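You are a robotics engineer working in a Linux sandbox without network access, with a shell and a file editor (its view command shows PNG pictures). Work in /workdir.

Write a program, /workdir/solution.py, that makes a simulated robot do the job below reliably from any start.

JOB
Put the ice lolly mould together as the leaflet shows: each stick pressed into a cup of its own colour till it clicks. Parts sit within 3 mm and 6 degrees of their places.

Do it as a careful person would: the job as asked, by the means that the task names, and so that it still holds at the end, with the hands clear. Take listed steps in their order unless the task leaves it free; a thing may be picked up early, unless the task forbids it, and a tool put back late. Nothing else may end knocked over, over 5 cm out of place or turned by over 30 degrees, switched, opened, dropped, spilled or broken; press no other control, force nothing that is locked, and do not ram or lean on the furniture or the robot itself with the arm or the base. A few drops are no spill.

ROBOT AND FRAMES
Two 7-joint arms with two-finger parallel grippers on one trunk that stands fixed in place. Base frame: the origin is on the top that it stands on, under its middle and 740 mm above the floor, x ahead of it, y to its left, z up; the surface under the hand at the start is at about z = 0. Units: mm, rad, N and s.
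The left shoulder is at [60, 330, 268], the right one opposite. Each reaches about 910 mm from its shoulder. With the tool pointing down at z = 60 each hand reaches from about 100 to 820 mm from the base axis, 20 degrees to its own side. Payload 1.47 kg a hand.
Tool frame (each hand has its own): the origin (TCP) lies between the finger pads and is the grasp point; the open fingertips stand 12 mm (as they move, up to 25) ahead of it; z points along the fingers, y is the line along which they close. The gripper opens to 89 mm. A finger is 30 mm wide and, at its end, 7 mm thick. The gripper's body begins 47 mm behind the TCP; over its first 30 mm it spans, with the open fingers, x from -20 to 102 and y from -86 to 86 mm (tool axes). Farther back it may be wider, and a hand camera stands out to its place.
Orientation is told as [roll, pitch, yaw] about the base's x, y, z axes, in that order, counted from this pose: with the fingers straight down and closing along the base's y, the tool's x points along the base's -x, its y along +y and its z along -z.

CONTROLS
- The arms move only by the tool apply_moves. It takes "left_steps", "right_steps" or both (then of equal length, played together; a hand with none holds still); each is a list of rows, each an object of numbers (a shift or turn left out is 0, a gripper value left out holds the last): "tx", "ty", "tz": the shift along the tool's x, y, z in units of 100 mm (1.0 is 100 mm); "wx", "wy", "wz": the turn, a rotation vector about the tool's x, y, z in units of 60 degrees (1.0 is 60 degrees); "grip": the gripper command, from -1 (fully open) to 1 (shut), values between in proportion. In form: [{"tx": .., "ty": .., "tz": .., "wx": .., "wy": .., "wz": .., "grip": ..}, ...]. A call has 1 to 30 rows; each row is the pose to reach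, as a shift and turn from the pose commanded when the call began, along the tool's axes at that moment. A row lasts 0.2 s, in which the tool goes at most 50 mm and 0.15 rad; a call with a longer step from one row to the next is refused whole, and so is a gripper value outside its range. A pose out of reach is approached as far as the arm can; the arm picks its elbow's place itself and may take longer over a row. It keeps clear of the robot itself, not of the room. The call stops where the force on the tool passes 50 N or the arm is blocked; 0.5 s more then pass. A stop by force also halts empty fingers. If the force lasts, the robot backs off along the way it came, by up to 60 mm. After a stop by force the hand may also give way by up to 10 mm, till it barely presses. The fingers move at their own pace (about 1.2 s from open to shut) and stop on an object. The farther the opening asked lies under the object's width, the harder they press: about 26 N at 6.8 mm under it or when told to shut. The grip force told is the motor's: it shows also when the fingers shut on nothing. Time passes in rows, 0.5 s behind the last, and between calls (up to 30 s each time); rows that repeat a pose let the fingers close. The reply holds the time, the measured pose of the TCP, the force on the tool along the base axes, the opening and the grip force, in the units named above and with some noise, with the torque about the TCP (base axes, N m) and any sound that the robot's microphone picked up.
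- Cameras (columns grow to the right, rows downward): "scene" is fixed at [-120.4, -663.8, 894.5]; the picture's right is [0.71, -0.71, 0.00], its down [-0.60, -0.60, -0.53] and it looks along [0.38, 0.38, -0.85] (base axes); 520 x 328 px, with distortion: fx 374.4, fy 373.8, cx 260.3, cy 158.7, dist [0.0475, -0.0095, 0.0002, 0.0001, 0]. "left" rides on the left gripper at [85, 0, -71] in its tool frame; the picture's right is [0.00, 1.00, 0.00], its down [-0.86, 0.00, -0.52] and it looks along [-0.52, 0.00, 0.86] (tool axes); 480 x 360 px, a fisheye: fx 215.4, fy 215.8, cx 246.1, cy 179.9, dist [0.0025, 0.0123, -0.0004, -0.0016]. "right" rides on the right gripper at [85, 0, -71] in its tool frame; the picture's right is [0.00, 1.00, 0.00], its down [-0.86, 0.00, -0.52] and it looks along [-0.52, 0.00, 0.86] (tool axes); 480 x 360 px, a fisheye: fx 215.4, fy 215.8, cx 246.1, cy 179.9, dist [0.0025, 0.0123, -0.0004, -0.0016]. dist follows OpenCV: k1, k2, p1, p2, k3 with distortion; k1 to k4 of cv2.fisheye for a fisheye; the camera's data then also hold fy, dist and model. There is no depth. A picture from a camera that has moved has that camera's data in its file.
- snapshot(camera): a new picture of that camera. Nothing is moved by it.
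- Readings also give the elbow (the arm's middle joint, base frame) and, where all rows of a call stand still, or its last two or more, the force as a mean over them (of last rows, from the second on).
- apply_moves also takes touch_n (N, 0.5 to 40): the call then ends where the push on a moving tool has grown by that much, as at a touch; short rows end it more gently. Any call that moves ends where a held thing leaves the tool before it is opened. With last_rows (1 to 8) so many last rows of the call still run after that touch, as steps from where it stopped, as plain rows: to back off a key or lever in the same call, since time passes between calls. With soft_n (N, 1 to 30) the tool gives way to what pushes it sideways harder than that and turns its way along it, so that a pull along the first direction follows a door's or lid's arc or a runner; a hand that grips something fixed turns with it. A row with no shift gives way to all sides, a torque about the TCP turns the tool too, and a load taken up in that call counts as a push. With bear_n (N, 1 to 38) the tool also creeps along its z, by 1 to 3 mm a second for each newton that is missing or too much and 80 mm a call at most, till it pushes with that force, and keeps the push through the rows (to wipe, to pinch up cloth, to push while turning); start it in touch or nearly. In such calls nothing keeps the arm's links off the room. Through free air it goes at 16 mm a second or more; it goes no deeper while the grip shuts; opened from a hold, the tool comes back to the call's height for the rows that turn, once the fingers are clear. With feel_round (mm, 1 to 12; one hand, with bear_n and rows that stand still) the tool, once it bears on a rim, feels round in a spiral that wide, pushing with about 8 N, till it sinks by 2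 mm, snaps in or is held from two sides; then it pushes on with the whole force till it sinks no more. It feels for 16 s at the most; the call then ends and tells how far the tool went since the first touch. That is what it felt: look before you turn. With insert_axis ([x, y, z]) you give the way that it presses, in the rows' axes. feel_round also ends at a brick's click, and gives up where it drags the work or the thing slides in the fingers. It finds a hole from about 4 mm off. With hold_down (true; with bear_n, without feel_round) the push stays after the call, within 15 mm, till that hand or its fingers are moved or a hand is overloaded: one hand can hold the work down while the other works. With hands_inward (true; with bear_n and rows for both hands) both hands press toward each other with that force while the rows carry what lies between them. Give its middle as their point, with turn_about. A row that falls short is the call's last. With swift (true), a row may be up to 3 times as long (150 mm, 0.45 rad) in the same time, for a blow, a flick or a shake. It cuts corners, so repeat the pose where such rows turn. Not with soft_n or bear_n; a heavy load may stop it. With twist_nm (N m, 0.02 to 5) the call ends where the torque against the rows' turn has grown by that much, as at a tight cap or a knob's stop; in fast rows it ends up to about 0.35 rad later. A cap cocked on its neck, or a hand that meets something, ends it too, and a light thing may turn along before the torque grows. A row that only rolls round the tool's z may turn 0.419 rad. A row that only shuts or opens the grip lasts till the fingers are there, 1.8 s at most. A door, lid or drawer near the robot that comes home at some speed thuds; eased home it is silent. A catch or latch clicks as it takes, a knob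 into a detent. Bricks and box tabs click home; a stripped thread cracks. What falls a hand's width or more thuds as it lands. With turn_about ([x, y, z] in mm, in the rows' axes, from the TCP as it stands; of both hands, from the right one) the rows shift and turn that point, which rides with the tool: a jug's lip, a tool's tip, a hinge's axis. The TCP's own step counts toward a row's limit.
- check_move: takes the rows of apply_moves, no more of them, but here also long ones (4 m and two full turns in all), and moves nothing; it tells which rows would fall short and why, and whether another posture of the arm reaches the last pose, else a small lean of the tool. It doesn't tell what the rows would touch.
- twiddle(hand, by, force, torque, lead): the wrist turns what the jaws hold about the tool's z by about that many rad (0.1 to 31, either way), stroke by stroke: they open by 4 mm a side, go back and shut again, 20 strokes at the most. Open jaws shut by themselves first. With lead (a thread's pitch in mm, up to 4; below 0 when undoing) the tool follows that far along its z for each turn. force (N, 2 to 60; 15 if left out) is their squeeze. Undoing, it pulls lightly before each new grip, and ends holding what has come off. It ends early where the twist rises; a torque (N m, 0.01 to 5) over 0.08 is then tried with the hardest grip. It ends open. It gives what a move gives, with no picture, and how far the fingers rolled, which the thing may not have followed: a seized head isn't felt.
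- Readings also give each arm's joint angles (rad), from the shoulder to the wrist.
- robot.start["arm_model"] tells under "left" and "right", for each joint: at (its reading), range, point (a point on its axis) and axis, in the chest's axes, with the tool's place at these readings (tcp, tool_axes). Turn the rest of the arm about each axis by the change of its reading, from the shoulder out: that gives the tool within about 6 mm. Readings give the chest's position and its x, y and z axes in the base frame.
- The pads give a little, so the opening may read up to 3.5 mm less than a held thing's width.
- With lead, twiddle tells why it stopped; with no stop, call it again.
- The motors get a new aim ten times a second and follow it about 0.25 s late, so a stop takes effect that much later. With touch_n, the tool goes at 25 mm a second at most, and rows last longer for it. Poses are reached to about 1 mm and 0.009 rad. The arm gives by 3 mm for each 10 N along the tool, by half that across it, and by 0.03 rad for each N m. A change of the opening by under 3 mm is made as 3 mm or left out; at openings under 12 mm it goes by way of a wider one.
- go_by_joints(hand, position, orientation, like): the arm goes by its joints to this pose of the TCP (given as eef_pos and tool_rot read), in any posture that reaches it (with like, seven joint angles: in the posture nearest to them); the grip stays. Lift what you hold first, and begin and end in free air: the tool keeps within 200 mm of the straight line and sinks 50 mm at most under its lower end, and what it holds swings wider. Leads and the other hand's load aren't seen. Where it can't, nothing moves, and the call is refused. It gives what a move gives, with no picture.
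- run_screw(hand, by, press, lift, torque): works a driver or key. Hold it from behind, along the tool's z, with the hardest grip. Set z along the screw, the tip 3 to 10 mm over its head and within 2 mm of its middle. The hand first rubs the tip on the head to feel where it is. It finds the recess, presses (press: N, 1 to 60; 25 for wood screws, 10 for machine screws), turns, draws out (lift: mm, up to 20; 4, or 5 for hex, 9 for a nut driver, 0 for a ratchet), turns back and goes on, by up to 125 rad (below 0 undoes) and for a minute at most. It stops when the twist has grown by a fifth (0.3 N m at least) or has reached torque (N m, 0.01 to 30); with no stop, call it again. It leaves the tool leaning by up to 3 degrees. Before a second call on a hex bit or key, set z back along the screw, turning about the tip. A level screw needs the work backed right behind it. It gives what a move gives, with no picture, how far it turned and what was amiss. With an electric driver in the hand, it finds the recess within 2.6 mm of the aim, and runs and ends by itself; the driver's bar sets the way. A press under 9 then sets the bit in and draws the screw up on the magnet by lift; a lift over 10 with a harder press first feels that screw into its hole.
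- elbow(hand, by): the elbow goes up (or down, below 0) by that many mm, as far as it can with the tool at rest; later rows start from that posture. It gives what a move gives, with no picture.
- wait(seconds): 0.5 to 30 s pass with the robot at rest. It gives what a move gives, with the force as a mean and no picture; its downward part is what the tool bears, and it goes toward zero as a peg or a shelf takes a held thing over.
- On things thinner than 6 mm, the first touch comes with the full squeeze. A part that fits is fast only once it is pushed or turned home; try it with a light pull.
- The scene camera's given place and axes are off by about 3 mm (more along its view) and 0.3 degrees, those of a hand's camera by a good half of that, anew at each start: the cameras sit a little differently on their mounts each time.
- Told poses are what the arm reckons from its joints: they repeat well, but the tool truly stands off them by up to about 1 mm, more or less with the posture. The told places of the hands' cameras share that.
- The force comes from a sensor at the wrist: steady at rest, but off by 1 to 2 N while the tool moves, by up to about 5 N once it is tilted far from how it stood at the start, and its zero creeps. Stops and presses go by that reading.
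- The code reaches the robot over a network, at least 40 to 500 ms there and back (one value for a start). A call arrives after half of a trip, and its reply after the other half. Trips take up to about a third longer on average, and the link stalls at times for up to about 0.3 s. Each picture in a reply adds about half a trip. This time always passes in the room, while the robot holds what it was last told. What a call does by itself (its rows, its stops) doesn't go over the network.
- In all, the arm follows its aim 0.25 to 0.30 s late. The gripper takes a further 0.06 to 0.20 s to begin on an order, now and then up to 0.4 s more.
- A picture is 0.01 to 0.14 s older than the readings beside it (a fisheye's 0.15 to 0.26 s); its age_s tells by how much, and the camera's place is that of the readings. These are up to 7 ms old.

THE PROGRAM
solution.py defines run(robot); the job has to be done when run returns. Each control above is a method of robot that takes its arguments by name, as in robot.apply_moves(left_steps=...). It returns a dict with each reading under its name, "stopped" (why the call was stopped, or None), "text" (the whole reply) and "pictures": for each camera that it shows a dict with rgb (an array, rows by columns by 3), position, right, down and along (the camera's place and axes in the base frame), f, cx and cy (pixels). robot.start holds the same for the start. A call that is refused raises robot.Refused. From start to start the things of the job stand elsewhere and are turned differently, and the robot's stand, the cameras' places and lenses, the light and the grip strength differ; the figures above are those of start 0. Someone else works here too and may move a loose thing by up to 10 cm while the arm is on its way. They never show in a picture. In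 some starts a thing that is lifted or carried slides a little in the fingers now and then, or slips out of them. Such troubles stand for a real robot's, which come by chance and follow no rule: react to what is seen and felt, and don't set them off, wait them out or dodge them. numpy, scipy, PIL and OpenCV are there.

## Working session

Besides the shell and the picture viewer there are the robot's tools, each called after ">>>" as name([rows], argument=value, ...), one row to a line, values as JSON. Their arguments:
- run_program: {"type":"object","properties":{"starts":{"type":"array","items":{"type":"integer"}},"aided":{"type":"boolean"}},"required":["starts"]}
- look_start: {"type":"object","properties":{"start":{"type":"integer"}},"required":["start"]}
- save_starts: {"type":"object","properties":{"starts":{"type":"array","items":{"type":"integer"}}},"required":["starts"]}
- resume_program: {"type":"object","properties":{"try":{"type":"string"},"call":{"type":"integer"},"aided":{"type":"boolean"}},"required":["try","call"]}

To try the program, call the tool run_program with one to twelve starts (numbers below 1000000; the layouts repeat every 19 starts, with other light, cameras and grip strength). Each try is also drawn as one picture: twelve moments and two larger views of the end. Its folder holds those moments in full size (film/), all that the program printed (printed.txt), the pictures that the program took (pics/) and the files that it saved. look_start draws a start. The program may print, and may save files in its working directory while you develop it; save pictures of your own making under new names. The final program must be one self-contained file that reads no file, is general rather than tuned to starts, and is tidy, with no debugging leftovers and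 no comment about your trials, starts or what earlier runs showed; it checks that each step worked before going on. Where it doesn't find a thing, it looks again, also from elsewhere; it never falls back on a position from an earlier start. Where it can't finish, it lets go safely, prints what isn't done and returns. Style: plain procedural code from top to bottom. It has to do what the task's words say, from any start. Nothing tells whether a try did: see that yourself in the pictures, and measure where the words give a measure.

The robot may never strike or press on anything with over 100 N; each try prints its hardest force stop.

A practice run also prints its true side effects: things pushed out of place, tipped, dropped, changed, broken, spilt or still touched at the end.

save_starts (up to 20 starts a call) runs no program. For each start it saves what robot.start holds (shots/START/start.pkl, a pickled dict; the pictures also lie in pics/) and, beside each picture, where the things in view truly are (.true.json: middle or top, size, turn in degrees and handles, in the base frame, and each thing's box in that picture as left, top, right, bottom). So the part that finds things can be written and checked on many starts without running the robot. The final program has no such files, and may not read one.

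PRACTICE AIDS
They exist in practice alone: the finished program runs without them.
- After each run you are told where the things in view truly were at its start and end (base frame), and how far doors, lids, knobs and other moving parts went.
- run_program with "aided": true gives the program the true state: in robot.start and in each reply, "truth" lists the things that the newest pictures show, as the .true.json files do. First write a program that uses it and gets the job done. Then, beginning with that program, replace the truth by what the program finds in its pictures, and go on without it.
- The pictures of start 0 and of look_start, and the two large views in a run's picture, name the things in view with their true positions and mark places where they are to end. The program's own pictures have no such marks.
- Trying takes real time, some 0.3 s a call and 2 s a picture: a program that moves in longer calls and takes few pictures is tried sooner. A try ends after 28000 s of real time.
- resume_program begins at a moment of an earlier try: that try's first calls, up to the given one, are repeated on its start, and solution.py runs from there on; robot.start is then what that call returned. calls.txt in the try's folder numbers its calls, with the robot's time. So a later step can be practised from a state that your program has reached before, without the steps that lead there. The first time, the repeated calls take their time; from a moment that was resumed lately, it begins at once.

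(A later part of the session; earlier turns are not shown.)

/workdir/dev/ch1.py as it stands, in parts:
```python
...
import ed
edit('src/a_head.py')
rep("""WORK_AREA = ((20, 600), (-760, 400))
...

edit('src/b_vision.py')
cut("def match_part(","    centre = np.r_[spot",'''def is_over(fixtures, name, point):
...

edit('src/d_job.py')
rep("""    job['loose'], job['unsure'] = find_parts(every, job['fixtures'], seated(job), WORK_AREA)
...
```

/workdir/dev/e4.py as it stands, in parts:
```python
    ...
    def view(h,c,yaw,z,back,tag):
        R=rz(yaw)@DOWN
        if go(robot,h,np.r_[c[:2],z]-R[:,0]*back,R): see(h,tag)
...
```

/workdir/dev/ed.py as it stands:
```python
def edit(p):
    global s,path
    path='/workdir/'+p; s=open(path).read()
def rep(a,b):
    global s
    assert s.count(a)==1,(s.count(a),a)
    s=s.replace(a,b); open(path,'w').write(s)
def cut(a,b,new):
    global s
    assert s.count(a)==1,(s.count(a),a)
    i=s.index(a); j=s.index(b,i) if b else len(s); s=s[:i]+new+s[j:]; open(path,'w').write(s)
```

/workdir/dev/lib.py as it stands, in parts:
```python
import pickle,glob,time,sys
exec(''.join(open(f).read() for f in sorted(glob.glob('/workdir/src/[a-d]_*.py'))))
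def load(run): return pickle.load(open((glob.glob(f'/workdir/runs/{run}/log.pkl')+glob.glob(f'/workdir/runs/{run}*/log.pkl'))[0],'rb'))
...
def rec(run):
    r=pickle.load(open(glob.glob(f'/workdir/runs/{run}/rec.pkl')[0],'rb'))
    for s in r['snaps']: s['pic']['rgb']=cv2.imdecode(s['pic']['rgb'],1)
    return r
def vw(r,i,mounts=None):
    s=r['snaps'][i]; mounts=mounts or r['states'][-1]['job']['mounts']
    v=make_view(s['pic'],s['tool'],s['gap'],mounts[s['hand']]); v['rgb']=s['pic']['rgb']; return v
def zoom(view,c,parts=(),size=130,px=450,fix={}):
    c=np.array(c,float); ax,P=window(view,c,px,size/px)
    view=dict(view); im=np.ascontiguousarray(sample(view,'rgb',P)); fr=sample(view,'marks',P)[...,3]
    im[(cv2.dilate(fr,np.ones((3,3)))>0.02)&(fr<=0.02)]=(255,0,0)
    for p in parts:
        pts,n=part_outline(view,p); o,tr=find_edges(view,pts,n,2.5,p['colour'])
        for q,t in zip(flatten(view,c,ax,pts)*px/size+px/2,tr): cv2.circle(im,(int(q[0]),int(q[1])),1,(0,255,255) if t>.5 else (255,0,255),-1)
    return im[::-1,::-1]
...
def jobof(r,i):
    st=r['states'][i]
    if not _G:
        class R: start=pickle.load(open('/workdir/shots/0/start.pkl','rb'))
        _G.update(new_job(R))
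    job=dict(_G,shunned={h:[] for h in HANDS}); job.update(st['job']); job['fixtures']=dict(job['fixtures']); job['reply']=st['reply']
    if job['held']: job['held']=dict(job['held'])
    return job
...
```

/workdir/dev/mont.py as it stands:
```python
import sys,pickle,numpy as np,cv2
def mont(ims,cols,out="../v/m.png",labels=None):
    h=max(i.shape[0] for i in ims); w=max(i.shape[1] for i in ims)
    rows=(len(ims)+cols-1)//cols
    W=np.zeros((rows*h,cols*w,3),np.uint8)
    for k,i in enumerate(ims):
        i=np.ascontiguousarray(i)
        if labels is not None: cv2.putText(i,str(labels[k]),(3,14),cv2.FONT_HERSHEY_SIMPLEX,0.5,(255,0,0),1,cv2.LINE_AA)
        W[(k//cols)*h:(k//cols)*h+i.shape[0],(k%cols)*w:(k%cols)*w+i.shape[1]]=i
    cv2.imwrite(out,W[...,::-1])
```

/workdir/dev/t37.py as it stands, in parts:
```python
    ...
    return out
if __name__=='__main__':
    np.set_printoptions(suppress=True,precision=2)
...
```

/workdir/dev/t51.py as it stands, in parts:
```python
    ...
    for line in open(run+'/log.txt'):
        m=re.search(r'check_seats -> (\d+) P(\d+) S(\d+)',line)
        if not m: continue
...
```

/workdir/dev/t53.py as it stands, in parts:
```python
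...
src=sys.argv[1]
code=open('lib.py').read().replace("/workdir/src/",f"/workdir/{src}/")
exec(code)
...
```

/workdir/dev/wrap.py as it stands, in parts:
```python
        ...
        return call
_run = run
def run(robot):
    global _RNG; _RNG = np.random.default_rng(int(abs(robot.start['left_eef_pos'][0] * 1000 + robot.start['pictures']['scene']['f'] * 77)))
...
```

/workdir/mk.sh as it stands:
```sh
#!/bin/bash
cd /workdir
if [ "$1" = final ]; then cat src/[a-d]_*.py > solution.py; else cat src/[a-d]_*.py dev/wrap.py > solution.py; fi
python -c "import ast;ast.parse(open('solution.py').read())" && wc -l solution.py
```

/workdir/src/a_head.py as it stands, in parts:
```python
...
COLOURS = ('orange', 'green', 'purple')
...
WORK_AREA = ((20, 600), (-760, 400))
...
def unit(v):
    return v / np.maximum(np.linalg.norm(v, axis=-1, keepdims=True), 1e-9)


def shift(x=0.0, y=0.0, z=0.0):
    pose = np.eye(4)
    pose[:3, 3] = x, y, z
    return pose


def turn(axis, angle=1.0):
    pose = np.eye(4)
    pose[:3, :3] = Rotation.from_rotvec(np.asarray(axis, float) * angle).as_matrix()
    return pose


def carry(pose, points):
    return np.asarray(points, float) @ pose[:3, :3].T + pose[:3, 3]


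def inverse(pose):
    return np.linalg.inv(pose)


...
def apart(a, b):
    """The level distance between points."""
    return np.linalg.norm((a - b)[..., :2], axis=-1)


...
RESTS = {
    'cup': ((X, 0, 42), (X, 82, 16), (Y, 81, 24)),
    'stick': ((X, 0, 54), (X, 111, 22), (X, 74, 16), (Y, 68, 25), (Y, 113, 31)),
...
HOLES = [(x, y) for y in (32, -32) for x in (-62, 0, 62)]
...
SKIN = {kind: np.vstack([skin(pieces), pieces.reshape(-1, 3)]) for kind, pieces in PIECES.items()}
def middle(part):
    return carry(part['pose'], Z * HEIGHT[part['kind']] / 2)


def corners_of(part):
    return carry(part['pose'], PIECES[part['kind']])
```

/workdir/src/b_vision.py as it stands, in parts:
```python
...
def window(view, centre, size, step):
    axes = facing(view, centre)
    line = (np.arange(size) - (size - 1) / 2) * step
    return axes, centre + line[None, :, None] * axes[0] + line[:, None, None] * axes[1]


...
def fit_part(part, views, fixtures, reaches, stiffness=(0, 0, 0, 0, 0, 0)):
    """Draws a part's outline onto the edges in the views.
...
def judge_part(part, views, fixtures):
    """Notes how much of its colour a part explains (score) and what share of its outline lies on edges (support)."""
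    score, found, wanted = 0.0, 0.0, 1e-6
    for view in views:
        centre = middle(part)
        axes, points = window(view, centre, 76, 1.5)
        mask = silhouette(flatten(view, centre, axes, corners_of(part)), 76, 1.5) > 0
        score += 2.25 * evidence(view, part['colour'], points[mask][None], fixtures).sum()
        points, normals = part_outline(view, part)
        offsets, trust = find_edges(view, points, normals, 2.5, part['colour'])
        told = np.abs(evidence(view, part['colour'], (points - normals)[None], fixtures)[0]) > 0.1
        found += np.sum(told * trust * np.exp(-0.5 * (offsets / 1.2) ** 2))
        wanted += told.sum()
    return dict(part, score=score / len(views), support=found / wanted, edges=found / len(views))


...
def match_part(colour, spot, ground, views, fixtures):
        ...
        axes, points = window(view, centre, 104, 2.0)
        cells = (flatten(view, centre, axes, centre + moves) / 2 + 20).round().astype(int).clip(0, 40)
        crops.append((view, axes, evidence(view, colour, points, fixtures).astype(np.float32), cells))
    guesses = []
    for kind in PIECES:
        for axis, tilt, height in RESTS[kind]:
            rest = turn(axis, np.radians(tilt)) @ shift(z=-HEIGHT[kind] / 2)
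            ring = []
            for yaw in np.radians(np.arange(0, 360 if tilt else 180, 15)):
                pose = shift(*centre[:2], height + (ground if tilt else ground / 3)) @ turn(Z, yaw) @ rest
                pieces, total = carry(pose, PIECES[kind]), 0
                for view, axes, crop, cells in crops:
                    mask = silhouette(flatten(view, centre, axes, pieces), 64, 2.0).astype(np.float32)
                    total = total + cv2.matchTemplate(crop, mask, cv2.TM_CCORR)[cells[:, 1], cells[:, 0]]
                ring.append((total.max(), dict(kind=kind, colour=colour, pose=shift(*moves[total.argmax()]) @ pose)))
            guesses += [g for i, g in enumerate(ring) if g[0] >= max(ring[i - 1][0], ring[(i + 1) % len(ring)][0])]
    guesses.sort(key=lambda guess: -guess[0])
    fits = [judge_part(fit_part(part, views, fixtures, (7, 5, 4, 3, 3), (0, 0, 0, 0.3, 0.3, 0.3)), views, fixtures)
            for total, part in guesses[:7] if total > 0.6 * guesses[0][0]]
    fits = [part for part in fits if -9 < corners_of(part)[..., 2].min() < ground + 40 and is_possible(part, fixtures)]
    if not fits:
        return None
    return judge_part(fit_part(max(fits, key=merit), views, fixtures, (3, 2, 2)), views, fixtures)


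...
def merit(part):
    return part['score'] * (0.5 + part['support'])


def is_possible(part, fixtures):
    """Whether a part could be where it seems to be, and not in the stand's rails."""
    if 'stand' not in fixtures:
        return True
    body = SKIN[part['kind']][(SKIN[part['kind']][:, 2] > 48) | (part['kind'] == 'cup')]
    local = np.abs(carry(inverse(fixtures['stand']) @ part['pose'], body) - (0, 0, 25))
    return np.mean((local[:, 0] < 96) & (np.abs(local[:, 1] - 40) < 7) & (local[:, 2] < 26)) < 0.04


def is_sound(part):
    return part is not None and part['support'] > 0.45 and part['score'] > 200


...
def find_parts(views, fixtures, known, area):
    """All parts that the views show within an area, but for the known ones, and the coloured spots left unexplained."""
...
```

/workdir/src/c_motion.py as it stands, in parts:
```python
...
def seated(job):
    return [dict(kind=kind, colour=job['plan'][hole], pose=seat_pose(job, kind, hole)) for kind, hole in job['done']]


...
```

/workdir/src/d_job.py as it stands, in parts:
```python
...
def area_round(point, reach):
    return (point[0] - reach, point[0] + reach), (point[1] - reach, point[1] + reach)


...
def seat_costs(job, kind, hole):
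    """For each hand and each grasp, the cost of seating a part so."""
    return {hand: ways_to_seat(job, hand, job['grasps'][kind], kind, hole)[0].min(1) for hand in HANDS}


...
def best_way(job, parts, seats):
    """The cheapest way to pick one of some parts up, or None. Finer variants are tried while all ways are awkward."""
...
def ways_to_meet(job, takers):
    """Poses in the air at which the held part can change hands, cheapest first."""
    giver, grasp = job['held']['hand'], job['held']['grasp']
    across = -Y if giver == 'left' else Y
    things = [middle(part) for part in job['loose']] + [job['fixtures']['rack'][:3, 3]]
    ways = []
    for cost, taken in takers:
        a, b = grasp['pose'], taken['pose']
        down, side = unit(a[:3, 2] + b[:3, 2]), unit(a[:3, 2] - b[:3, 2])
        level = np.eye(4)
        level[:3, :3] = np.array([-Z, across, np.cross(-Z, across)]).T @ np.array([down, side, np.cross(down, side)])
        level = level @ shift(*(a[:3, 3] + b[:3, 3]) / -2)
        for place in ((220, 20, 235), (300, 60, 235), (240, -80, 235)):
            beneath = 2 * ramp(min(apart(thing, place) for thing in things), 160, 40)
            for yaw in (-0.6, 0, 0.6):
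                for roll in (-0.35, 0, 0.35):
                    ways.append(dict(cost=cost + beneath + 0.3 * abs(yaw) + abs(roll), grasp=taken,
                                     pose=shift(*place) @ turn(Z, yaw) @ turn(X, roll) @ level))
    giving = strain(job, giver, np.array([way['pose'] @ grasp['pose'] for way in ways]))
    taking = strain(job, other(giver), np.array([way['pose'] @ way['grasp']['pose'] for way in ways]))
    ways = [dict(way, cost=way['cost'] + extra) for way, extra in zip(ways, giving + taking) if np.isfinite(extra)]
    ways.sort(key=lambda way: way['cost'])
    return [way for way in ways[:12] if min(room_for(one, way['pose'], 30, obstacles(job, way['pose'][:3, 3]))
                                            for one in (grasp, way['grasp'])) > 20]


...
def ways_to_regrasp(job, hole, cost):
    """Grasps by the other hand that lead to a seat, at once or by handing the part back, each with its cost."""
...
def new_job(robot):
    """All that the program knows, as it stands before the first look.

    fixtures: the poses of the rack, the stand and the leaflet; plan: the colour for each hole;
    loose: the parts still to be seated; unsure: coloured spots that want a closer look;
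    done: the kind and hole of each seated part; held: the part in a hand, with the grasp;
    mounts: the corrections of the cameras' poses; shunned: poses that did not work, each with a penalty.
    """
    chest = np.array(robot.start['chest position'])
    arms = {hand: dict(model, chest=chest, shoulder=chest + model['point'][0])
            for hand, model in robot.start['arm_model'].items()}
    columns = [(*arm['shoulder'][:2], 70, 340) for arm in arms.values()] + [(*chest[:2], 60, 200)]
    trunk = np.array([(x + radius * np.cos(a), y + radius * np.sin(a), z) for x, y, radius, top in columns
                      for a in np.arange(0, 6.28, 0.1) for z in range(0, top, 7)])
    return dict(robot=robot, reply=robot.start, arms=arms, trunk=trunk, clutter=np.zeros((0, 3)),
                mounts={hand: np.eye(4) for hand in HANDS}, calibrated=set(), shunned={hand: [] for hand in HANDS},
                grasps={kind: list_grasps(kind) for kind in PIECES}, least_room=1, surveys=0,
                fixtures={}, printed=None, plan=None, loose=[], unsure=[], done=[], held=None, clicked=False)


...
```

```bash
cd /workdir/dev; python - <<'E'
exec(open('ed.py').read())
edit('src/a_head.py')
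rep("'cup': ((X, 0, 42), (X, 82, 16), (Y, 81, 24)),","'cup': ((X, 0, 42), (X, 82, 16), (Y, 81, 24), (X, 180, 38)),")
edit('src/b_vision.py')
rep("np.arange(0, 360 if tilt else 180, 15)","np.arange(0, 360 if tilt % 180 else 180, 15)")
edit('src/d_job.py')
rep('''        down, side = unit(a[:3, 2] + b[:3, 2]), unit(a[:3, 2] - b[:3, 2])
''','''        side = unit(a[:3, 2] - b[:3, 2])
        down = unit(np.cross(side, np.cross(a[:3, 2] + b[:3, 2] - 0.01 * a[:3, 0], side)))
''')
E
cat > t54.py <<'E'
from lib import *
import time
def show(p): return f"{p['kind']} {middle(p).round()} tilt {np.degrees(np.arccos(p['pose'][2,2])):.0f} sup {p['support']:.2f} sc {p['score']:.0f}"
for name,cases,spot in (('019_start63',((29,range(50,56)),(30,(56,57)),(31,(58,59)),(33,(61,62)),(39,(70,71))),(262,-92,38)),('019_start60',((31,range(55,61)),(32,(63,64)),(33,(67,68)),(40,(84,85)),(46,(101,102))),(228,218,38))):
    r=rec(name); spot=np.array(spot,float)
    for S,Ps in cases:
        job=jobof(r,S); views=[vw(r,i) for i in Ps]
        kept=[p for p in job['loose'] if apart(middle(p),spot)>60]
        f,u=find_parts(views,job['fixtures'],seated(job)+kept,area_round(spot,100))
        print(name,S,[show(p) for p in f],len(u))
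    job['loose']=kept+f
    t=time.time()
    s=seat_costs(job,'cup',5); w=best_way(job,f[:1],s)
    print(w['hand'],round(w['cost'],1),w['grasp']['width'],w['grasp']['pose'][:3,2:].T.round(2),time.time()-t)
    job['held']=dict(hand=w['hand'],part=w['part'],grasp=w['grasp']); job['loose']=kept
    tk=ways_to_regrasp(job,5,np.inf)
    for c,g in tk[:4]: print('  taker',round(c,1),g['width'],g['pose'][:3,2:].T.round(2).tolist())
    m=ways_to_meet(job,tk[:4])
    for x in m[:3]: print('  meet',round(x['cost'],1),(x['pose']@w['grasp']['pose'])[:3].T.round(2).tolist(),(x['pose']@x['grasp']['pose'])[:3].T.round(2).tolist())
E
python t54.py
```

```text
019_start63 29 ['cup [263. -91.  36.] tilt 180 sup 0.68 sc 1396'] 0
019_start63 30 ['cup [262. -91.  41.] tilt 180 sup 0.72 sc 1144'] 0
019_start63 31 ['cup [263. -93.  41.] tilt 179 sup 0.85 sc 1111'] 0
019_start63 33 ['cup [263. -93.  41.] tilt 180 sup 0.86 sc 1101'] 0
019_start63 39 ['cup [ 256. -116.   14.] tilt 74 sup 0.65 sc 1288'] 0
right 14.9 42 [[ 0.   -0.5  -0.87]
 [ 0.   11.82 85.47]] 3.9455575942993164
  taker 11.1 23 [[1.0, 0.0, 0.0], [-14.9, 0.0, 31.0]]
  taker 11.1 41 [[0.0, 1.0, -0.0], [0.0, -15.74, 31.0]]
  taker 11.1 41 [[0.0, 1.0, -0.0], [0.0, -15.74, 31.0]]
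  taker 11.1 23 [[-1.0, 0.0, -0.0], [14.9, 0.0, 31.0]]
  meet 11.6 [[1.0, 0.0, 0.01], [0.0, -0.71, -0.71], [0.0, 0.71, -0.71], [291.4, 35.97, 248.44]] [[0.5, 0.61, -0.61], [0.86, -0.35, 0.36], [0.0, -0.71, -0.71], [308.6, 84.03, 221.56]]
  meet 11.8 [[0.83, -0.56, 0.01], [-0.51, -0.75, -0.42], [0.24, 0.35, -0.91], [282.76, 50.02, 255.86]] [[0.62, 0.02, -0.78], [0.59, -0.66, 0.46], [-0.51, -0.75, -0.42], [317.24, 69.98, 214.14]]
  meet 11.8 [[-0.82, 0.57, 0.01], [0.52, 0.75, 0.42], [0.23, 0.35, -0.91], [296.95, 40.32, 255.86]] [[-0.21, 0.59, -0.78], [0.83, -0.32, -0.46], [-0.52, -0.75, -0.42], [303.05, 79.68, 214.14]]
019_start60 31 ['cup [227. 218.  36.] tilt 179 sup 0.66 sc 992'] 0
019_start60 32 ['cup [227. 219.  38.] tilt 179 sup 0.79 sc 1345'] 0
019_start60 33 ['cup [227. 218.  40.] tilt 180 sup 0.81 sc 1262'] 0
019_start60 40 ['cup [228. 219.  40.] tilt 179 sup 0.91 sc 1482'] 0
019_start60 46 ['cup [227. 219.  38.] tilt 179 sup 0.86 sc 1442'] 0
left 10.0 41 [[ 0.   -0.5   0.87]
 [ 0.    7.87 17.37]] 3.9267780780792236
  taker 2.2 24 [[0.0, 0.0, -1.0], [-0.0, 0.0, 82.88]]
  taker 2.2 24 [[0.0, 0.0, -1.0], [-0.0, 0.0, 82.88]]
  taker 2.3 24 [[0.0, 0.0, -1.0], [-0.0, 0.0, 85.88]]
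  taker 2.3 24 [[0.0, 0.0, -1.0], [-0.0, 0.0, 85.88]]
  meet 3.5 [[0.0, -0.26, 0.97], [-1.0, -0.0, 0.0], [0.0, -0.97, -0.26], [300.0, 92.66, 230.32]] [[1.0, -0.0, -0.0], [-0.0, -0.26, -0.97], [0.0, 0.97, -0.26], [300.0, 27.34, 239.68]]
  meet 3.5 [[0.0, -0.26, 0.97], [-1.0, -0.0, 0.0], [0.0, -0.97, -0.26], [300.0, 92.66, 230.32]] [[-1.0, 0.0, 0.0], [0.0, 0.26, 0.97], [0.0, 0.97, -0.26], [300.0, 27.34, 239.68]]
  meet 3.5 [[0.0, -0.26, 0.97], [-1.0, -0.0, 0.0], [0.0, -0.97, -0.26], [300.0, 94.11, 229.94]] [[1.0, -0.0, -0.0], [-0.0, -0.26, -0.97], [0.0, 0.97, -0.26], [300.0, 25.89, 240.06]]
```

```bash
cd /workdir/dev; cat > t55.py <<'E'
from lib import *
def show(p): return f"{p['kind']} {middle(p).round()} tilt {np.degrees(np.arccos(p['pose'][2,2])):.0f} sup {p['support']:.2f} sc {p['score']:.0f}"
r=rec('019_start63'); spot=np.array((262,-92,38.))
job=jobof(r,39); views=[vw(r,i) for i in (70,71)]
kept=[p for p in job['loose'] if apart(middle(p),spot)>60]
_m=match_part
def match_part(*a):
    print('spot',a[:3]); return _m(*a)
_j=judge_part
def judge_part(*a):
    p=_j(*a); print('   ',show(p),round(merit(p))); return p
f,u=find_parts(views,job['fixtures'],seated(job)+kept,area_round(spot,100))
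p=dict(kind='cup',colour=1,pose=shift(262,-92,38)@turn(Z,np.radians(166))@turn(X,np.pi)@shift(z=-37.5))
p=judge_part(fit_part(p,views,job['fixtures'],(5,3,2)),views,job['fixtures'])
print([v['eye'].round() for v in views])
mont([zoom(v,spot,[q],size=170) for v in views for q in (f[0],p)],4)
E
python t55.py
```

```text
    cup [262. -92.  41.] tilt 180 sup 0.84 sc 1017 1359
[array([260., -58., 248.]), array([ 261., -175.,  250.])]
```

View /workdir/v/m.png

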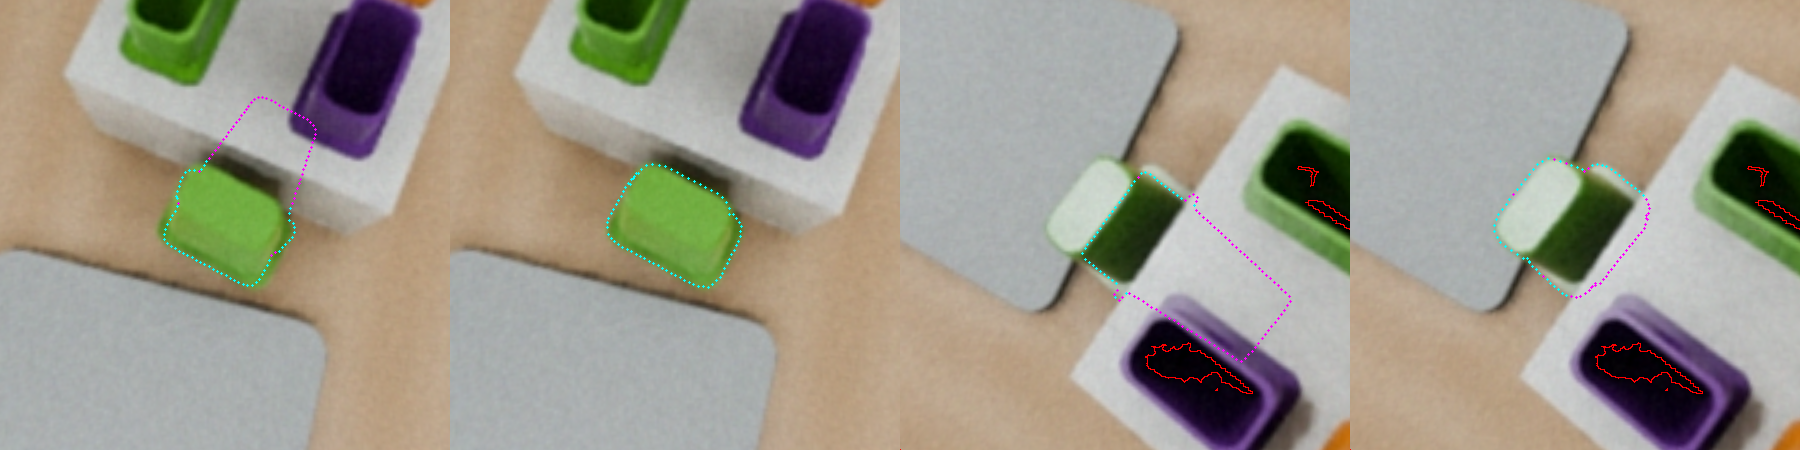

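```bash
cd /workdir/dev; nproc; python - <<'E'
exec(open('ed.py').read())
edit('src/b_vision.py')
cut('def is_possible(','def is_sound(','''def intrusion(part, fixtures):
    """The share of a part that would lie within the rack's block or the stand's rails."""
    points, inside = carry(part['pose'], SKIN[part['kind']]), 0.0
    if 'rack' in fixtures:
        local = carry(inverse(fixtures['rack']), points)
        in_hole = (np.abs(local[:, None, :2] - HOLES) < (25, 16)).all(2).any(1)
        inside += np.mean((np.abs(local) < (96, 58, 54)).all(1) & ~in_hole)
    if 'stand' in fixtures:
        body = points[(SKIN[part['kind']][:, 2] > 48) | (part['kind'] == 'cup')]
        local = np.abs(carry(inverse(fixtures['stand']), body) - (0, 0, 25))
        inside += np.mean((local[:, 0] < 96) & (np.abs(local[:, 1] - 40) < 7) & (local[:, 2] < 26))
    return inside


''')
rep('''    fits = [part for part in fits if -9 < corners_of(part)[..., 2].min() < ground + 40 and is_possible(part, fixtures)]
''','''    fits = [part for part in fits
            if -9 < corners_of(part)[..., 2].min() < ground + 40 and intrusion(part, fixtures) < 0.04]
''')
rep('''    guesses.sort(key=lambda guess: -guess[0])
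''','''    guesses = sorted((guess for guess in guesses if intrusion(guess[1], fixtures) < 0.2), key=lambda guess: -guess[0])
''')
E
cat > reg.py <<'E'
import sys,glob,pickle,re,os
os.environ['OMP_NUM_THREADS']=os.environ['OPENBLAS_NUM_THREADS']='1'
src=sys.argv[1]
exec(open('lib.py').read().replace("/workdir/src/",f"/workdir/{src}/"))
cv2.setNumThreads(1)
from multiprocessing import Pool
def cmp(p,t):
    tilt=np.degrees(np.arccos(np.clip(p['pose'][2,2],-1,1)))
    return float(np.linalg.norm(middle(p)-t['centre'])),float(abs(tilt-t['tilt'])),p['kind']==t['name'].split()[-1]
def one(name):
    r=rec(name); out={}
    for line in open(f'/workdir/runs/{name}/log.txt'):
        m=re.search(r'look_closely -> \w+ \[(.*?)\] views (\d) P(\d+).* S(\d+)',line)
        s=re.search(r'check_seats -> (\d+) P(\d+) S(\d+)',line)
        if m:
            spot=np.array(eval(m[1])); n,P,S=map(int,m.groups()[1:]); Ps=range(P-n+1,P+1)
        elif s and int(s[1])<12:
            P,S=int(s[2]),int(s[3]); Ps=range(P-5,P+1) if S else range(6); spot=None
        else: continue
        if not len(Ps): continue
        job=jobof(r,S); views=[vw(r,i) for i in Ps]
        T={}
        for i in (Ps if spot is None else Ps[-1:]):
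            for t in r['snaps'][i]['truth'] or []:
                if t['name'].endswith(('cup','stick')) and 'centre' in t: T[t['name'],tuple(np.round(np.array(t['centre'])/4))]=t
        seats=[middle(p) for p in seated(job)]
        T=[t for t in T.values() if all(np.linalg.norm(c-t['centre'])>6 for c in seats)]
        if spot is None: f,u=find_parts(views,job['fixtures'],seated(job),WORK_AREA)
        else:
            T=sorted(T,key=lambda t:apart(np.array(t['centre']),spot))[:1]
            if not T or apart(np.array(T[0]['centre']),spot)>45: continue
            kept=[p for p in job['loose'] if apart(middle(p),np.array(T[0]['centre']))>25 or COLOURS[p['colour']] not in T[0]['name']]
            f,u=find_parts(views,job['fixtures'],seated(job)+kept,area_round(spot,70))
        for t in T:
            c=[cmp(p,t) for p in f if COLOURS[p['colour']] in t['name']]
            out[name,S,spot is None,t['name'],tuple(np.round(t['centre'])),round(t['tilt'])]=min(c) if c else (999,0,False)
    return out
if __name__=='__main__':
    names=[p.split('/')[-1] for pat in sys.argv[2:] for p in sorted(glob.glob(f'/workdir/runs/{pat}_start*'))]
    with Pool(os.cpu_count()) as pool: res={k:v for o in pool.map(one,names,1) for k,v in o.items()}
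    pickle.dump(res,open(f'/tmp/reg_{src}.pkl','wb'))
    for sv in (True,False):
        v=[x for k,x in res.items() if k[2]==sv]
        print('survey' if sv else 'close',len(v),'good',sum(d<7 and a<20 and k for d,a,k in v),'wrong',sum(d<45 and not(d<7 and a<20 and k) for d,a,k in v),'missing',sum(d>=45 for d,a,k in v))
E
time python reg.py src 015 018 019
```

```text
2
survey 689 good 661 wrong 2 missing 26
close 393 good 391 wrong 0 missing 2
real	7m27.369s
user	14m30.120s
sys	0m4.377s
```

```bash
cd /workdir/dev; time python reg.py src_v5 015 018 019; python - <<'E'
import pickle
a=pickle.load(open('/tmp/reg_src_v5.pkl','rb')); b=pickle.load(open('/tmp/reg_src.pkl','rb'))
g=lambda x:x[0]<7 and x[1]<20 and x[2]
f=lambda x:(round(x[0]),round(x[1]),x[2])
for k in b:
    if not g(b[k]): print('FIXED' if g(b[k]) else 'BROKE' if g(a[k]) else 'still',k[0],k[1],'survey' if k[2] else 'close',k[3],[int(v) for v in k[4]],k[5],f(a[k]),f(b[k]))
print(sum(g(b[k]) and not g(a[k]) for k in b),'fixed')
E
```

```text
survey 689 good 644 wrong 6 missing 39
close 393 good 374 wrong 14 missing 5
BROKE 015_start14 42 close orange lolly stick [246, -387, 55] 0 (2, 1, True) (999, 0, False)
still 015_start4 0 survey green lolly stick [359, -369, 22] 114 (7, 1, True) (7, 1, True)
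still 015_start4 23 survey orange lolly stick [317, -534, 55] 0 (7, 2, True) (7, 2, True)
still 018_start16 53 survey purple lolly stick [229, -448, 27] 68 (999, 0, False) (999, 0, False)
still 018_start16 53 survey green lolly stick [121, -518, 18] 111 (999, 0, False) (999, 0, False)
still 018_start26 66 survey orange lolly stick [262, -392, 55] 0 (124, 0, False) (124, 0, False)
still 018_start26 79 survey orange lolly stick [262, -392, 55] 0 (124, 0, False) (124, 0, False)
still 018_start50 37 survey orange lolly stick [242, -383, 55] 0 (219, 111, True) (219, 111, True)
still 019_start57 11 survey orange lolly cup [434, 135, 14] 82 (507, 80, False) (507, 80, False)
still 019_start57 11 survey purple lolly stick [93, -506, 18] 111 (253, 110, True) (253, 110, True)
still 019_start57 18 survey orange lolly cup [434, 135, 14] 82 (508, 80, False) (508, 80, False)
still 019_start57 44 survey purple lolly stick [93, -506, 18] 111 (253, 109, True) (253, 109, True)
still 019_start57 59 survey purple lolly stick [93, -506, 18] 111 (999, 0, False) (999, 0, False)
still 019_start57 75 survey purple lolly stick [93, -506, 18] 111 (999, 0, False) (999, 0, False)
still 019_start60 3 survey orange lolly stick [242, -383, 55] 0 (204, 124, True) (204, 124, True)
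still 019_start60 30 survey orange lolly cup [76, 69, 23] 81 (483, 80, False) (483, 80, False)
still 019_start60 38 survey orange lolly cup [95, 34, 14] 82 (641, 44, False) (641, 44, False)
still 019_start60 38 survey orange lolly stick [242, -383, 55] 0 (205, 126, True) (205, 126, True)
still 019_start60 61 survey orange lolly stick [242, -383, 55] 0 (205, 124, True) (205, 124, True)
still 019_start63 30 close green lolly cup [262, -92, 38] 180 (999, 0, False) (999, 0, False)
still 019_start63 61 survey purple lolly stick [-62, 322, 18] 111 (999, 0, False) (999, 0, False)
still 019_start63 70 survey purple lolly stick [-62, 322, 18] 111 (999, 0, False) (999, 0, False)
still 019_start63 72 survey purple lolly stick [-62, 322, 18] 111 (999, 0, False) (999, 0, False)
still 019_start63 74 survey purple lolly stick [-62, 322, 18] 111 (999, 0, False) (999, 0, False)
still 019_start63 76 survey purple lolly stick [-62, 322, 18] 111 (999, 0, False) (999, 0, False)
still 019_start63 78 survey purple lolly stick [-62, 322, 18] 111 (999, 0, False) (999, 0, False)
still 019_start63 80 survey purple lolly stick [-62, 322, 18] 111 (999, 0, False) (999, 0, False)
still 019_start63 82 survey purple lolly stick [-62, 322, 18] 111 (999, 0, False) (999, 0, False)
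still 019_start66 16 survey orange lolly stick [242, -333, 55] 0 (170, 0, True) (170, 0, True)
still 019_start75 67 survey green lolly stick [51, -230, 18] 111 (999, 0, False) (999, 0, False)
35 fixed
real	7m31.145s
user	14m44.906s
sys	0m3.745s
```

```bash
cd /workdir/dev; grep -n "S42" ../runs/015_start14/log.txt | cut -c1-250; cat > t56.py <<'E'
from lib import *
import re
def show(p): return f"{p['kind']} {middle(p).round()} tilt {np.degrees(np.arccos(p['pose'][2,2])):.0f} sup {p['support']:.2f} sc {p['score']:.0f}"
r=rec('015_start14'); spot=np.array((246,-387,55.))
line=[l for l in open('../runs/015_start14/log.txt') if l.rstrip().endswith(' S42')][0]
P=int(re.search(r' P(\d+)',line)[1])
job=jobof(r,42); views=[vw(r,i) for i in (P-1,P)]
kept=[p for p in job['loose'] if apart(middle(p),spot)>25]
_m=match_part
def match_part(*a):
    print('spot',a[:3]); return _m(*a)
_j=judge_part
def judge_part(*a):
    p=_j(*a); print('   ',show(p),round(merit(p)),round(intrusion(p,job['fixtures']),2)); return p
f,u=find_parts(views,job['fixtures'],seated(job)+kept,area_round(spot,70))
print(f,u)
p=[p for p in job['loose'] if apart(middle(p),spot)<25][0]
print(show(p))
mont([zoom(v,spot,[p],size=170) for v in views],4)
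E
python t56.py
```

```text
125: 519.2 c334   look_closely -> right [246.0, -387.0, 55.0] views 2 P66 loose 4 or-stick[246.0, -387.0, 53.0] t1 y86 sup0.78 sc247 ERR[-0.4, -0.2, -1.6] dt1 dy0 S42
[] [(np.int64(0), array([ 246., -392.,   12.]))]
stick [ 246. -387.   53.] tilt 1 sup 0.78 sc 247
```

```bash
cd /workdir/dev; sed -i 's/^f,u=find_parts/import lib; lib.match_part=match_part; lib.judge_part=judge_part\nf,u=find_parts/' t56.py; python t56.py
```

```text
spot (0, array([ 246., -392.,   12.]), 0)
    cup [ 244. -390.   53.] tilt 171 sup 0.48 sc 206 203 0.15
spot (0, array([ 246., -392.,   12.]), 52)
    stick [ 247. -373.   80.] tilt 128 sup 0.35 sc 374 318 0.05
    stick [ 246. -387.   54.] tilt 0 sup 0.77 sc 260 330 0.0
    stick [ 247. -391.   67.] tilt 57 sup 0.36 sc 454 391 0.0
    stick [ 243. -404.   81.] tilt 117 sup 0.20 sc 228 161 0.0
    stick [ 245. -404.   78.] tilt 108 sup 0.15 sc 206 135 0.0
    stick [ 247. -389.   65.] tilt 48 sup 0.41 sc 490 448 0.0
[] [(np.int64(0), array([ 246., -392.,   12.]))]
stick [ 246. -387.   53.] tilt 1 sup 0.78 sc 247
```

View /workdir/v/m.png

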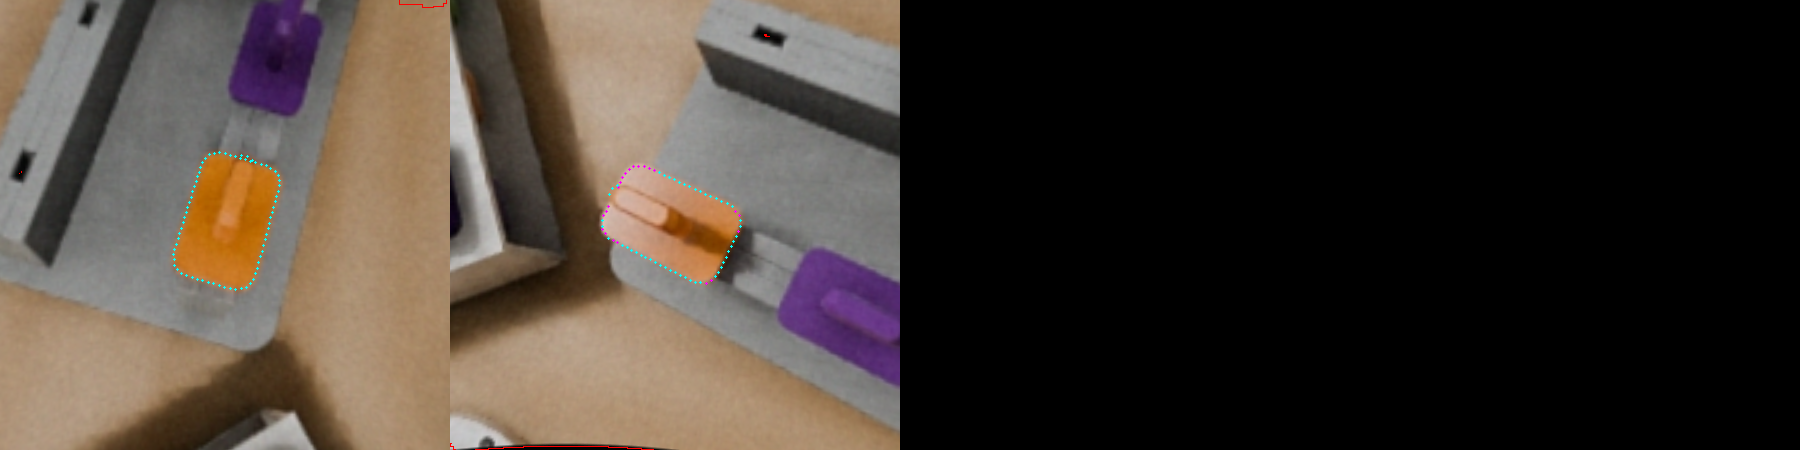

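```bash
cd /workdir/dev; python - <<'E'
exec(open('ed.py').read())
edit('src/b_vision.py')
rep("intrusion(guess[1], fixtures) < 0.2)","intrusion(guess[1], fixtures) < 0.1)")
rep('''    return judge_part(fit_part(max(fits, key=merit), views, fixtures, (3, 2, 2)), views, fixtures)
''','''    best = max(fits, key=lambda part: (is_sound(part), merit(part)))
    return judge_part(fit_part(best, views, fixtures, (3, 2, 2)), views, fixtures)
''')
E
python t56.py; cp /tmp/reg_src.pkl /tmp/reg_prev.pkl; cat > regc.py <<'E'
import pickle,sys
a=pickle.load(open(sys.argv[1],'rb')); b=pickle.load(open('/tmp/reg_src.pkl','rb'))
g=lambda x:x[0]<7 and x[1]<20 and x[2]
f=lambda x:(round(x[0]),round(x[1]),x[2])
for k in b:
    if k in a and (g(a[k])!=g(b[k]) or (not g(b[k]) and b[k][0]<45)): print('FIXED' if g(b[k]) else 'BROKE' if g(a[k]) else 'still',k[0],k[1],'survey' if k[2] else 'close',k[3],[int(v) for v in k[4]],k[5],f(a[k]),f(b[k]))
E
python reg.py src 015 018 019; python regc.py /tmp/reg_prev.pkl
```

```text
spot (0, array([ 246., -392.,   12.]), 0)
    stick [ 246. -387.   53.] tilt 1 sup 0.78 sc 247 316 0.0
    stick [ 246. -387.   53.] tilt 1 sup 0.79 sc 249 320 0.0
[{'kind': 'stick', 'colour': 0, 'pose': array([[ 6.29780762e-02, -9.97970221e-01,  9.44455799e-03,
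         2.45184146e+02],
       [ 9.97847876e-01,  6.31378478e-02,  1.76982775e-02,
        -3.87931875e+02],
       [-1.82586629e-02,  8.30962867e-03,  9.99798765e-01,
         1.09280333e+01],
       [ 0.00000000e+00,  0.00000000e+00,  0.00000000e+00,
         1.00000000e+00]]), 'score': np.float32(248.74008), 'support': np.float64(0.786532910198608), 'edges': np.float64(48.37177437048085)}] []
stick [ 246. -387.   53.] tilt 1 sup 0.78 sc 247
survey 689 good 661 wrong 2 missing 26
close 393 good 392 wrong 0 missing 1
FIXED 015_start14 42 close orange lolly stick [246, -387, 55] 0 (999, 0, False) (2, 1, True)
still 015_start4 0 survey green lolly stick [359, -369, 22] 114 (7, 1, True) (7, 1, True)
still 015_start4 23 survey orange lolly stick [317, -534, 55] 0 (7, 2, True) (7, 2, True)
```

```bash
cd /workdir/dev; cp -r ../src ../src_v6; python - <<'E'
exec(open('ed.py').read())
edit('src/b_vision.py')
rep('''        centre = middle(part)
        axes, points = window(view, centre, 76, 1.5)
''','''        centre = middle(part) + 10 * unit(view['eye'] - middle(part))
        axes, points = window(view, centre, 76, 1.5)
''')
E
cp /tmp/reg_src.pkl /tmp/reg_prev.pkl; python reg.py src 015 018 019; python regc.py /tmp/reg_prev.pkl
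```

```text
survey 689 good 668 wrong 2 missing 19
close 393 good 392 wrong 0 missing 1
still 015_start4 0 survey green lolly stick [359, -369, 22] 114 (7, 1, True) (7, 1, True)
still 015_start4 23 survey orange lolly stick [317, -534, 55] 0 (7, 2, True) (7, 2, True)
FIXED 018_start26 66 survey orange lolly stick [262, -392, 55] 0 (124, 0, False) (3, 0, True)
FIXED 018_start26 79 survey orange lolly stick [262, -392, 55] 0 (124, 0, False) (2, 4, True)
FIXED 018_start50 37 survey orange lolly stick [242, -383, 55] 0 (219, 111, True) (2, 1, True)
FIXED 019_start60 3 survey orange lolly stick [242, -383, 55] 0 (204, 124, True) (1, 2, True)
FIXED 019_start60 38 survey orange lolly stick [242, -383, 55] 0 (205, 126, True) (2, 1, True)
FIXED 019_start60 61 survey orange lolly stick [242, -383, 55] 0 (205, 124, True) (2, 2, True)
FIXED 019_start66 16 survey orange lolly stick [242, -333, 55] 0 (170, 0, True) (3, 4, True)
```

```bash
cd /workdir; ./mk.sh; awk '{print}' runs/019_start60/calls.txt | grep -n -E " (49[0-9]|50[0-9])\.[0-9]" | head -5; head -3 runs/019_start60/calls.txt; grep -E " (44[0-9]|45[0-9])\.[0-9]" runs/019_start63/calls.txt | head; cat runs/017_start26/printed.txt | head -5; head -3 runs/017_start26/log.txt | cut -c1-200
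```

```text
1719 solution.py
290:290 490.3 s apply_moves
291:291 492.2 s apply_moves
292:292 492.5 s check_move
293:293 496.4 s apply_moves
294:294 499.4 s go_by_joints
1 1.2 s check_move
2 3.5 s apply_moves
3 3.8 s check_move
251 441.1 s check_move
252 444.2 s apply_moves
253 445.5 s apply_moves
254 447.2 s apply_moves
255 447.5 s check_move
256 447.7 s check_move
257 447.9 s check_move
258 452.8 s apply_moves
259 455.4 s apply_moves
260 455.5 s snapshot
up [-0.981, 0.023, 2.182, 1.906, -0.012, 1.243, -0.44]
staged [-1.218, 1.016, 2.391, 2.409, -0.618, 1.6, -1.642] reach False elbow [172.9, -532.0, 454.9]
elbow [-2.159, 0.661, 2.985, 2.461, -0.101, 1.337, -2.21] reach False elbow [-10.0, -449.9, 530.8] t 141.5
```

>>> resume_program(try="019_start60", call=291, aided=true)

```text
start 60: the program crashed; ended at 491 s after 0 calls; force stops 0; side effects: none; picture: runs/020_start60/film.png
truly, at the start (base frame, mm): lolly rack middle [253.0, -203.0, 30.0], turned -177.0 degrees; purple lolly cup middle [267.0, -67.0, 46.0], turned 113.0 degrees; orange lolly cup middle [328.0, 40.0, 46.0], turned -84.0 degrees; green lolly cup middle [241.0, 103.0, 46.0], turned -84.0 degrees; green lolly cup middle [322.0, -58.0, 46.0], turned 108.0 degrees; orange lolly cup middle [122.0, 11.0, 14.0], turned -111.0 degrees; purple lolly cup middle [321.0, 111.0, 46.0], turned -84.0 degrees; purple lolly stick middle [322.0, -455.0, 55.0], turned -90.0 degrees; orange lolly stick middle [242.0, -383.0, 55.0], turned -90.0 degrees; green lolly stick middle [282.0, -572.0, 18.0], turned -10.0 degrees; green lolly stick middle [375.0, -356.0, 22.0], turned -156.0 degrees; orange lolly stick middle [352.0, -553.0, 26.0], turned 126.0 degrees; purple lolly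 stick middle [263.0, -458.0, 53.0], turned -19.0 degrees; lolly mould leaflet middle [538.0, -156.0, 133.0], turned -89.0 degrees; lolly stick board middle [282.0, -455.0, 28.0], turned -90.0 degrees; lolly cup board middle [288.0, 36.0, 4.0], turned -84.0 degrees
truly, at the end (base frame, mm): lolly rack middle [253.0, -202.0, 30.0], turned -177.0 degrees; purple lolly cup middle [314.0, -167.0, 46.0], turned 4.0 degrees; orange lolly cup middle [255.0, -234.0, 46.0], turned -177.0 degrees; green lolly cup middle [228.0, 218.0, 38.0], turned 96.0 degrees; green lolly cup middle [316.0, -230.0, 46.0], turned -177.0 degrees; orange lolly cup middle [272.0, 164.0, 18.0], turned -79.0 degrees; purple lolly cup middle [193.0, -237.0, 46.0], turned -177.0 degrees; purple lolly stick middle [322.0, -455.0, 55.0], turned -90.0 degrees; orange lolly stick middle [242.0, -383.0, 55.0], turned -90.0 degrees; green lolly stick middle [282.0, -572.0, 18.0], turned -10.0 degrees; green lolly stick middle [375.0, -356.0, 22.0], turned -156.0 degrees; orange lolly stick middle [352.0, -553.0, 26.0], turned 126.0 degrees; purple lolly stick middle [263.0, -458.0, 53.0], turned -19.0 degrees; lolly cup board middle [288.0, 36.0, 4.0], turned -84.0 degrees; lolly mould leaflet middle [538.0, -156.0, 133.0], turned -89.0 degrees; blue school t-shirt middle [500.0, 224.0, 32.0], its own corners (two of the hem, then the upper outer ends) [[421.0, 219.0, 1.0], [493.0, 228.0, 1.0], [549.0, 126.0, 1.0], [445.0, 301.0, 1.0]], the middle of its top edge [584.0, 202.0, 5.0], 20% lying open
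Traceback (most recent call last):
  File "solution.py", line 1714, in run
    global _RNG; _RNG = np.random.default_rng(int(abs(robot.start['left_eef_pos'][0] * 1000 + robot.start['pictures']['scene']['f'] * 77)))
                                                                                              ~~~~~~~~~~~~~~~~~~~~~~~^^^^^^^^^
KeyError: 'scene'
```

>>> resume_program(try="019_start63", call=254, aided=true)

```text
start 63: the program crashed; ended at 447 s after 0 calls; force stops 0; side effects: none; picture: runs/021_start63/film.png
truly, at the start (base frame, mm): lolly rack middle [252.0, -216.0, 30.0], turned 81.0 degrees; purple lolly cup middle [264.0, -29.0, 46.0], turned -114.0 degrees; orange lolly cup middle [346.0, -48.0, 46.0], turned 92.0 degrees; green lolly cup middle [209.0, -43.0, 46.0], turned -87.0 degrees; green lolly cup middle [382.0, 36.0, 38.0], turned -7.0 degrees; orange lolly cup middle [259.0, 47.0, 46.0], turned 56.0 degrees; purple lolly cup middle [322.0, 117.0, 46.0], turned -90.0 degrees; purple lolly stick middle [376.0, -490.0, 21.0], turned -35.0 degrees; orange lolly stick middle [260.0, -380.0, 54.0], turned -56.0 degrees; green lolly stick middle [182.0, -558.0, 18.0], turned -164.0 degrees; green lolly stick middle [322.0, -383.0, 55.0], turned -90.0 degrees; orange lolly stick middle [350.0, -588.0, 18.0], turned -38.0 degrees; purple lolly stick middle [281.0, -466.0, 26.0], turned 175.0 degrees; lolly mould leaflet middle [559.0, -138.0, 133.0], turned -85.0 degrees; lolly cup board middle [282.0, 45.0, 4.0], turned -90.0 degrees; blue school t-shirt middle [500.0, 224.0, 32.0], its own corners (two of the hem, then the upper outer ends) [[421.0, 219.0, 1.0], [493.0, 228.0, 1.0], [549.0, 126.0, 1.0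], [445.0, 301.0, 1.0]], the middle of its top edge [584.0, 202.0, 5.0], 20% lying open
truly, at the end (base frame, mm): lolly rack middle [253.0, -215.0, 30.0], turned 81.0 degrees; purple lolly cup middle [231.0, -148.0, 46.0], turned -99.0 degrees; orange lolly cup middle [285.0, -220.0, 46.0], turned 81.0 degrees; green lolly cup middle [262.0, -92.0, 38.0], turned 166.0 degrees; green lolly cup middle [295.0, -159.0, 46.0], turned -99.0 degrees; orange lolly cup middle [221.0, -210.0, 46.0], turned 80.0 degrees; purple lolly cup middle [275.0, -281.0, 46.0], turned 80.0 degrees; purple lolly stick middle [376.0, -490.0, 21.0], turned -35.0 degrees; orange lolly stick middle [260.0, -380.0, 54.0], turned -56.0 degrees; green lolly stick middle [182.0, -558.0, 18.0], turned -164.0 degrees; green lolly stick middle [322.0, -383.0, 55.0], turned -90.0 degrees; orange lolly stick middle [350.0, -588.0, 18.0], turned -38.0 degrees; purple lolly stick middle [281.0, -466.0, 26.0], turned 175.0 degrees; lolly cup board middle [282.0, 45.0, 4.0], turned -90.0 degrees; lolly stick board middle [282.0, -455.0, 28.0], turned -90.0 degrees; blue school t-shirt middle [500.0, 224.0, 32.0], its own corners (two of the hem, then the upper outer ends) [[421.0, 219.0, 1.0], [493.0, 228.0, 1.0], [549.0, 126.0, 1.0], [445.0, 301.0, 1.0]], the middle of its top edge [584.0, 202.0, 5.0], 20% lying open
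Traceback (most recent call last):
  File "solution.py", line 1714, in run
    global _RNG; _RNG = np.random.default_rng(int(abs(robot.start['left_eef_pos'][0] * 1000 + robot.start['pictures']['scene']['f'] * 77)))
                                                                                              ~~~~~~~~~~~~~~~~~~~~~~~^^^^^^^^^
KeyError: 'scene'
```

```bash
cd /workdir/dev; python - <<'E'
import pickle
exec(open('ed.py').read())
st=pickle.load(open('/workdir/shots/0/start.pkl','rb'))
import numpy as np
def plain(x): return {k:plain(v) for k,v in x.items()} if isinstance(x,dict) else np.asarray(x).tolist()
edit('dev/wrap.py')
rep("robot.start['pictures']['scene']['f'] * 77)))","robot.start['pictures'].get('scene', {}).get('f', 1) * 77)))\n    robot.start.setdefault('arm_model', _MODEL)")
rep("_run = run\n","_run = run\n_MODEL = "+repr(plain(st['arm_model']))+"\n")
E
cd ..; ./mk.sh
```

```text
1721 solution.py
```

>>> resume_program(try="019_start63", call=254, aided=true)

```text
start 63: the program ran to its end; ended at 1112 s after 375 calls; force stops 0; side effects: none; picture: runs/022_start63/film.png
truly, at the start (base frame, mm): lolly rack middle [252.0, -216.0, 30.0], turned 81.0 degrees; purple lolly cup middle [264.0, -29.0, 46.0], turned -114.0 degrees; orange lolly cup middle [346.0, -48.0, 46.0], turned 92.0 degrees; green lolly cup middle [209.0, -43.0, 46.0], turned -87.0 degrees; green lolly cup middle [382.0, 36.0, 38.0], turned -7.0 degrees; orange lolly cup middle [259.0, 47.0, 46.0], turned 56.0 degrees; purple lolly cup middle [322.0, 117.0, 46.0], turned -90.0 degrees; purple lolly stick middle [376.0, -490.0, 21.0], turned -35.0 degrees; orange lolly stick middle [260.0, -380.0, 54.0], turned -56.0 degrees; green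 lolly stick middle [182.0, -558.0, 18.0], turned -164.0 degrees; green lolly stick middle [322.0, -383.0, 55.0], turned -90.0 degrees; orange lolly stick middle [350.0, -588.0, 18.0], turned -38.0 degrees; purple lolly stick middle [281.0, -466.0, 26.0], turned 175.0 degrees; lolly mould leaflet middle [559.0, -138.0, 133.0], turned -85.0 degrees; lolly cup board middle [282.0, 45.0, 4.0], turned -90.0 degrees; blue school t-shirt middle [500.0, 224.0, 32.0], its own corners (two of the hem, then the upper outer ends) [[421.0, 219.0, 1.0], [493.0, 228.0, 1.0], [549.0, 126.0, 1.0], [445.0, 301.0, 1.0]], the middle of its top edge [584.0, 202.0, 5.0], 20% lying open
truly, at the end (base frame, mm): lolly rack middle [254.0, -218.0, 30.0], turned 81.0 degrees; purple lolly cup middle [232.0, -151.0, 46.0], turned -99.0 degrees; orange lolly cup middle [286.0, -223.0, 46.0], turned 81.0 degrees; green lolly cup middle [214.0, -274.0, 46.0], turned 81.0 degrees; green lolly cup middle [296.0, -162.0, 46.0], turned -99.0 degrees; orange lolly cup middle [223.0, -212.0, 46.0], turned 81.0 degrees; purple lolly cup middle [276.0, -285.0, 46.0], turned 81.0 degrees; purple lolly stick middle [276.0, -285.0, 75.0], turned -99.0 degrees; orange lolly stick middle [286.0, -223.0, 76.0], turned -99.0 degrees; green lolly stick middle [214.0, -275.0, 76.0], turned -99.0 degrees; green lolly stick middle [296.0, -162.0, 76.0], turned -99.0 degrees; orange lolly stick middle [224.0, -212.0, 76.0], turned -99.0 degrees; purple lolly stick middle [232.0, -151.0, 75.0], turned 81.0 degrees; lolly stick board middle [282.0, -455.0, 28.0], turned -90.0 degrees
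The mould is put together.
```

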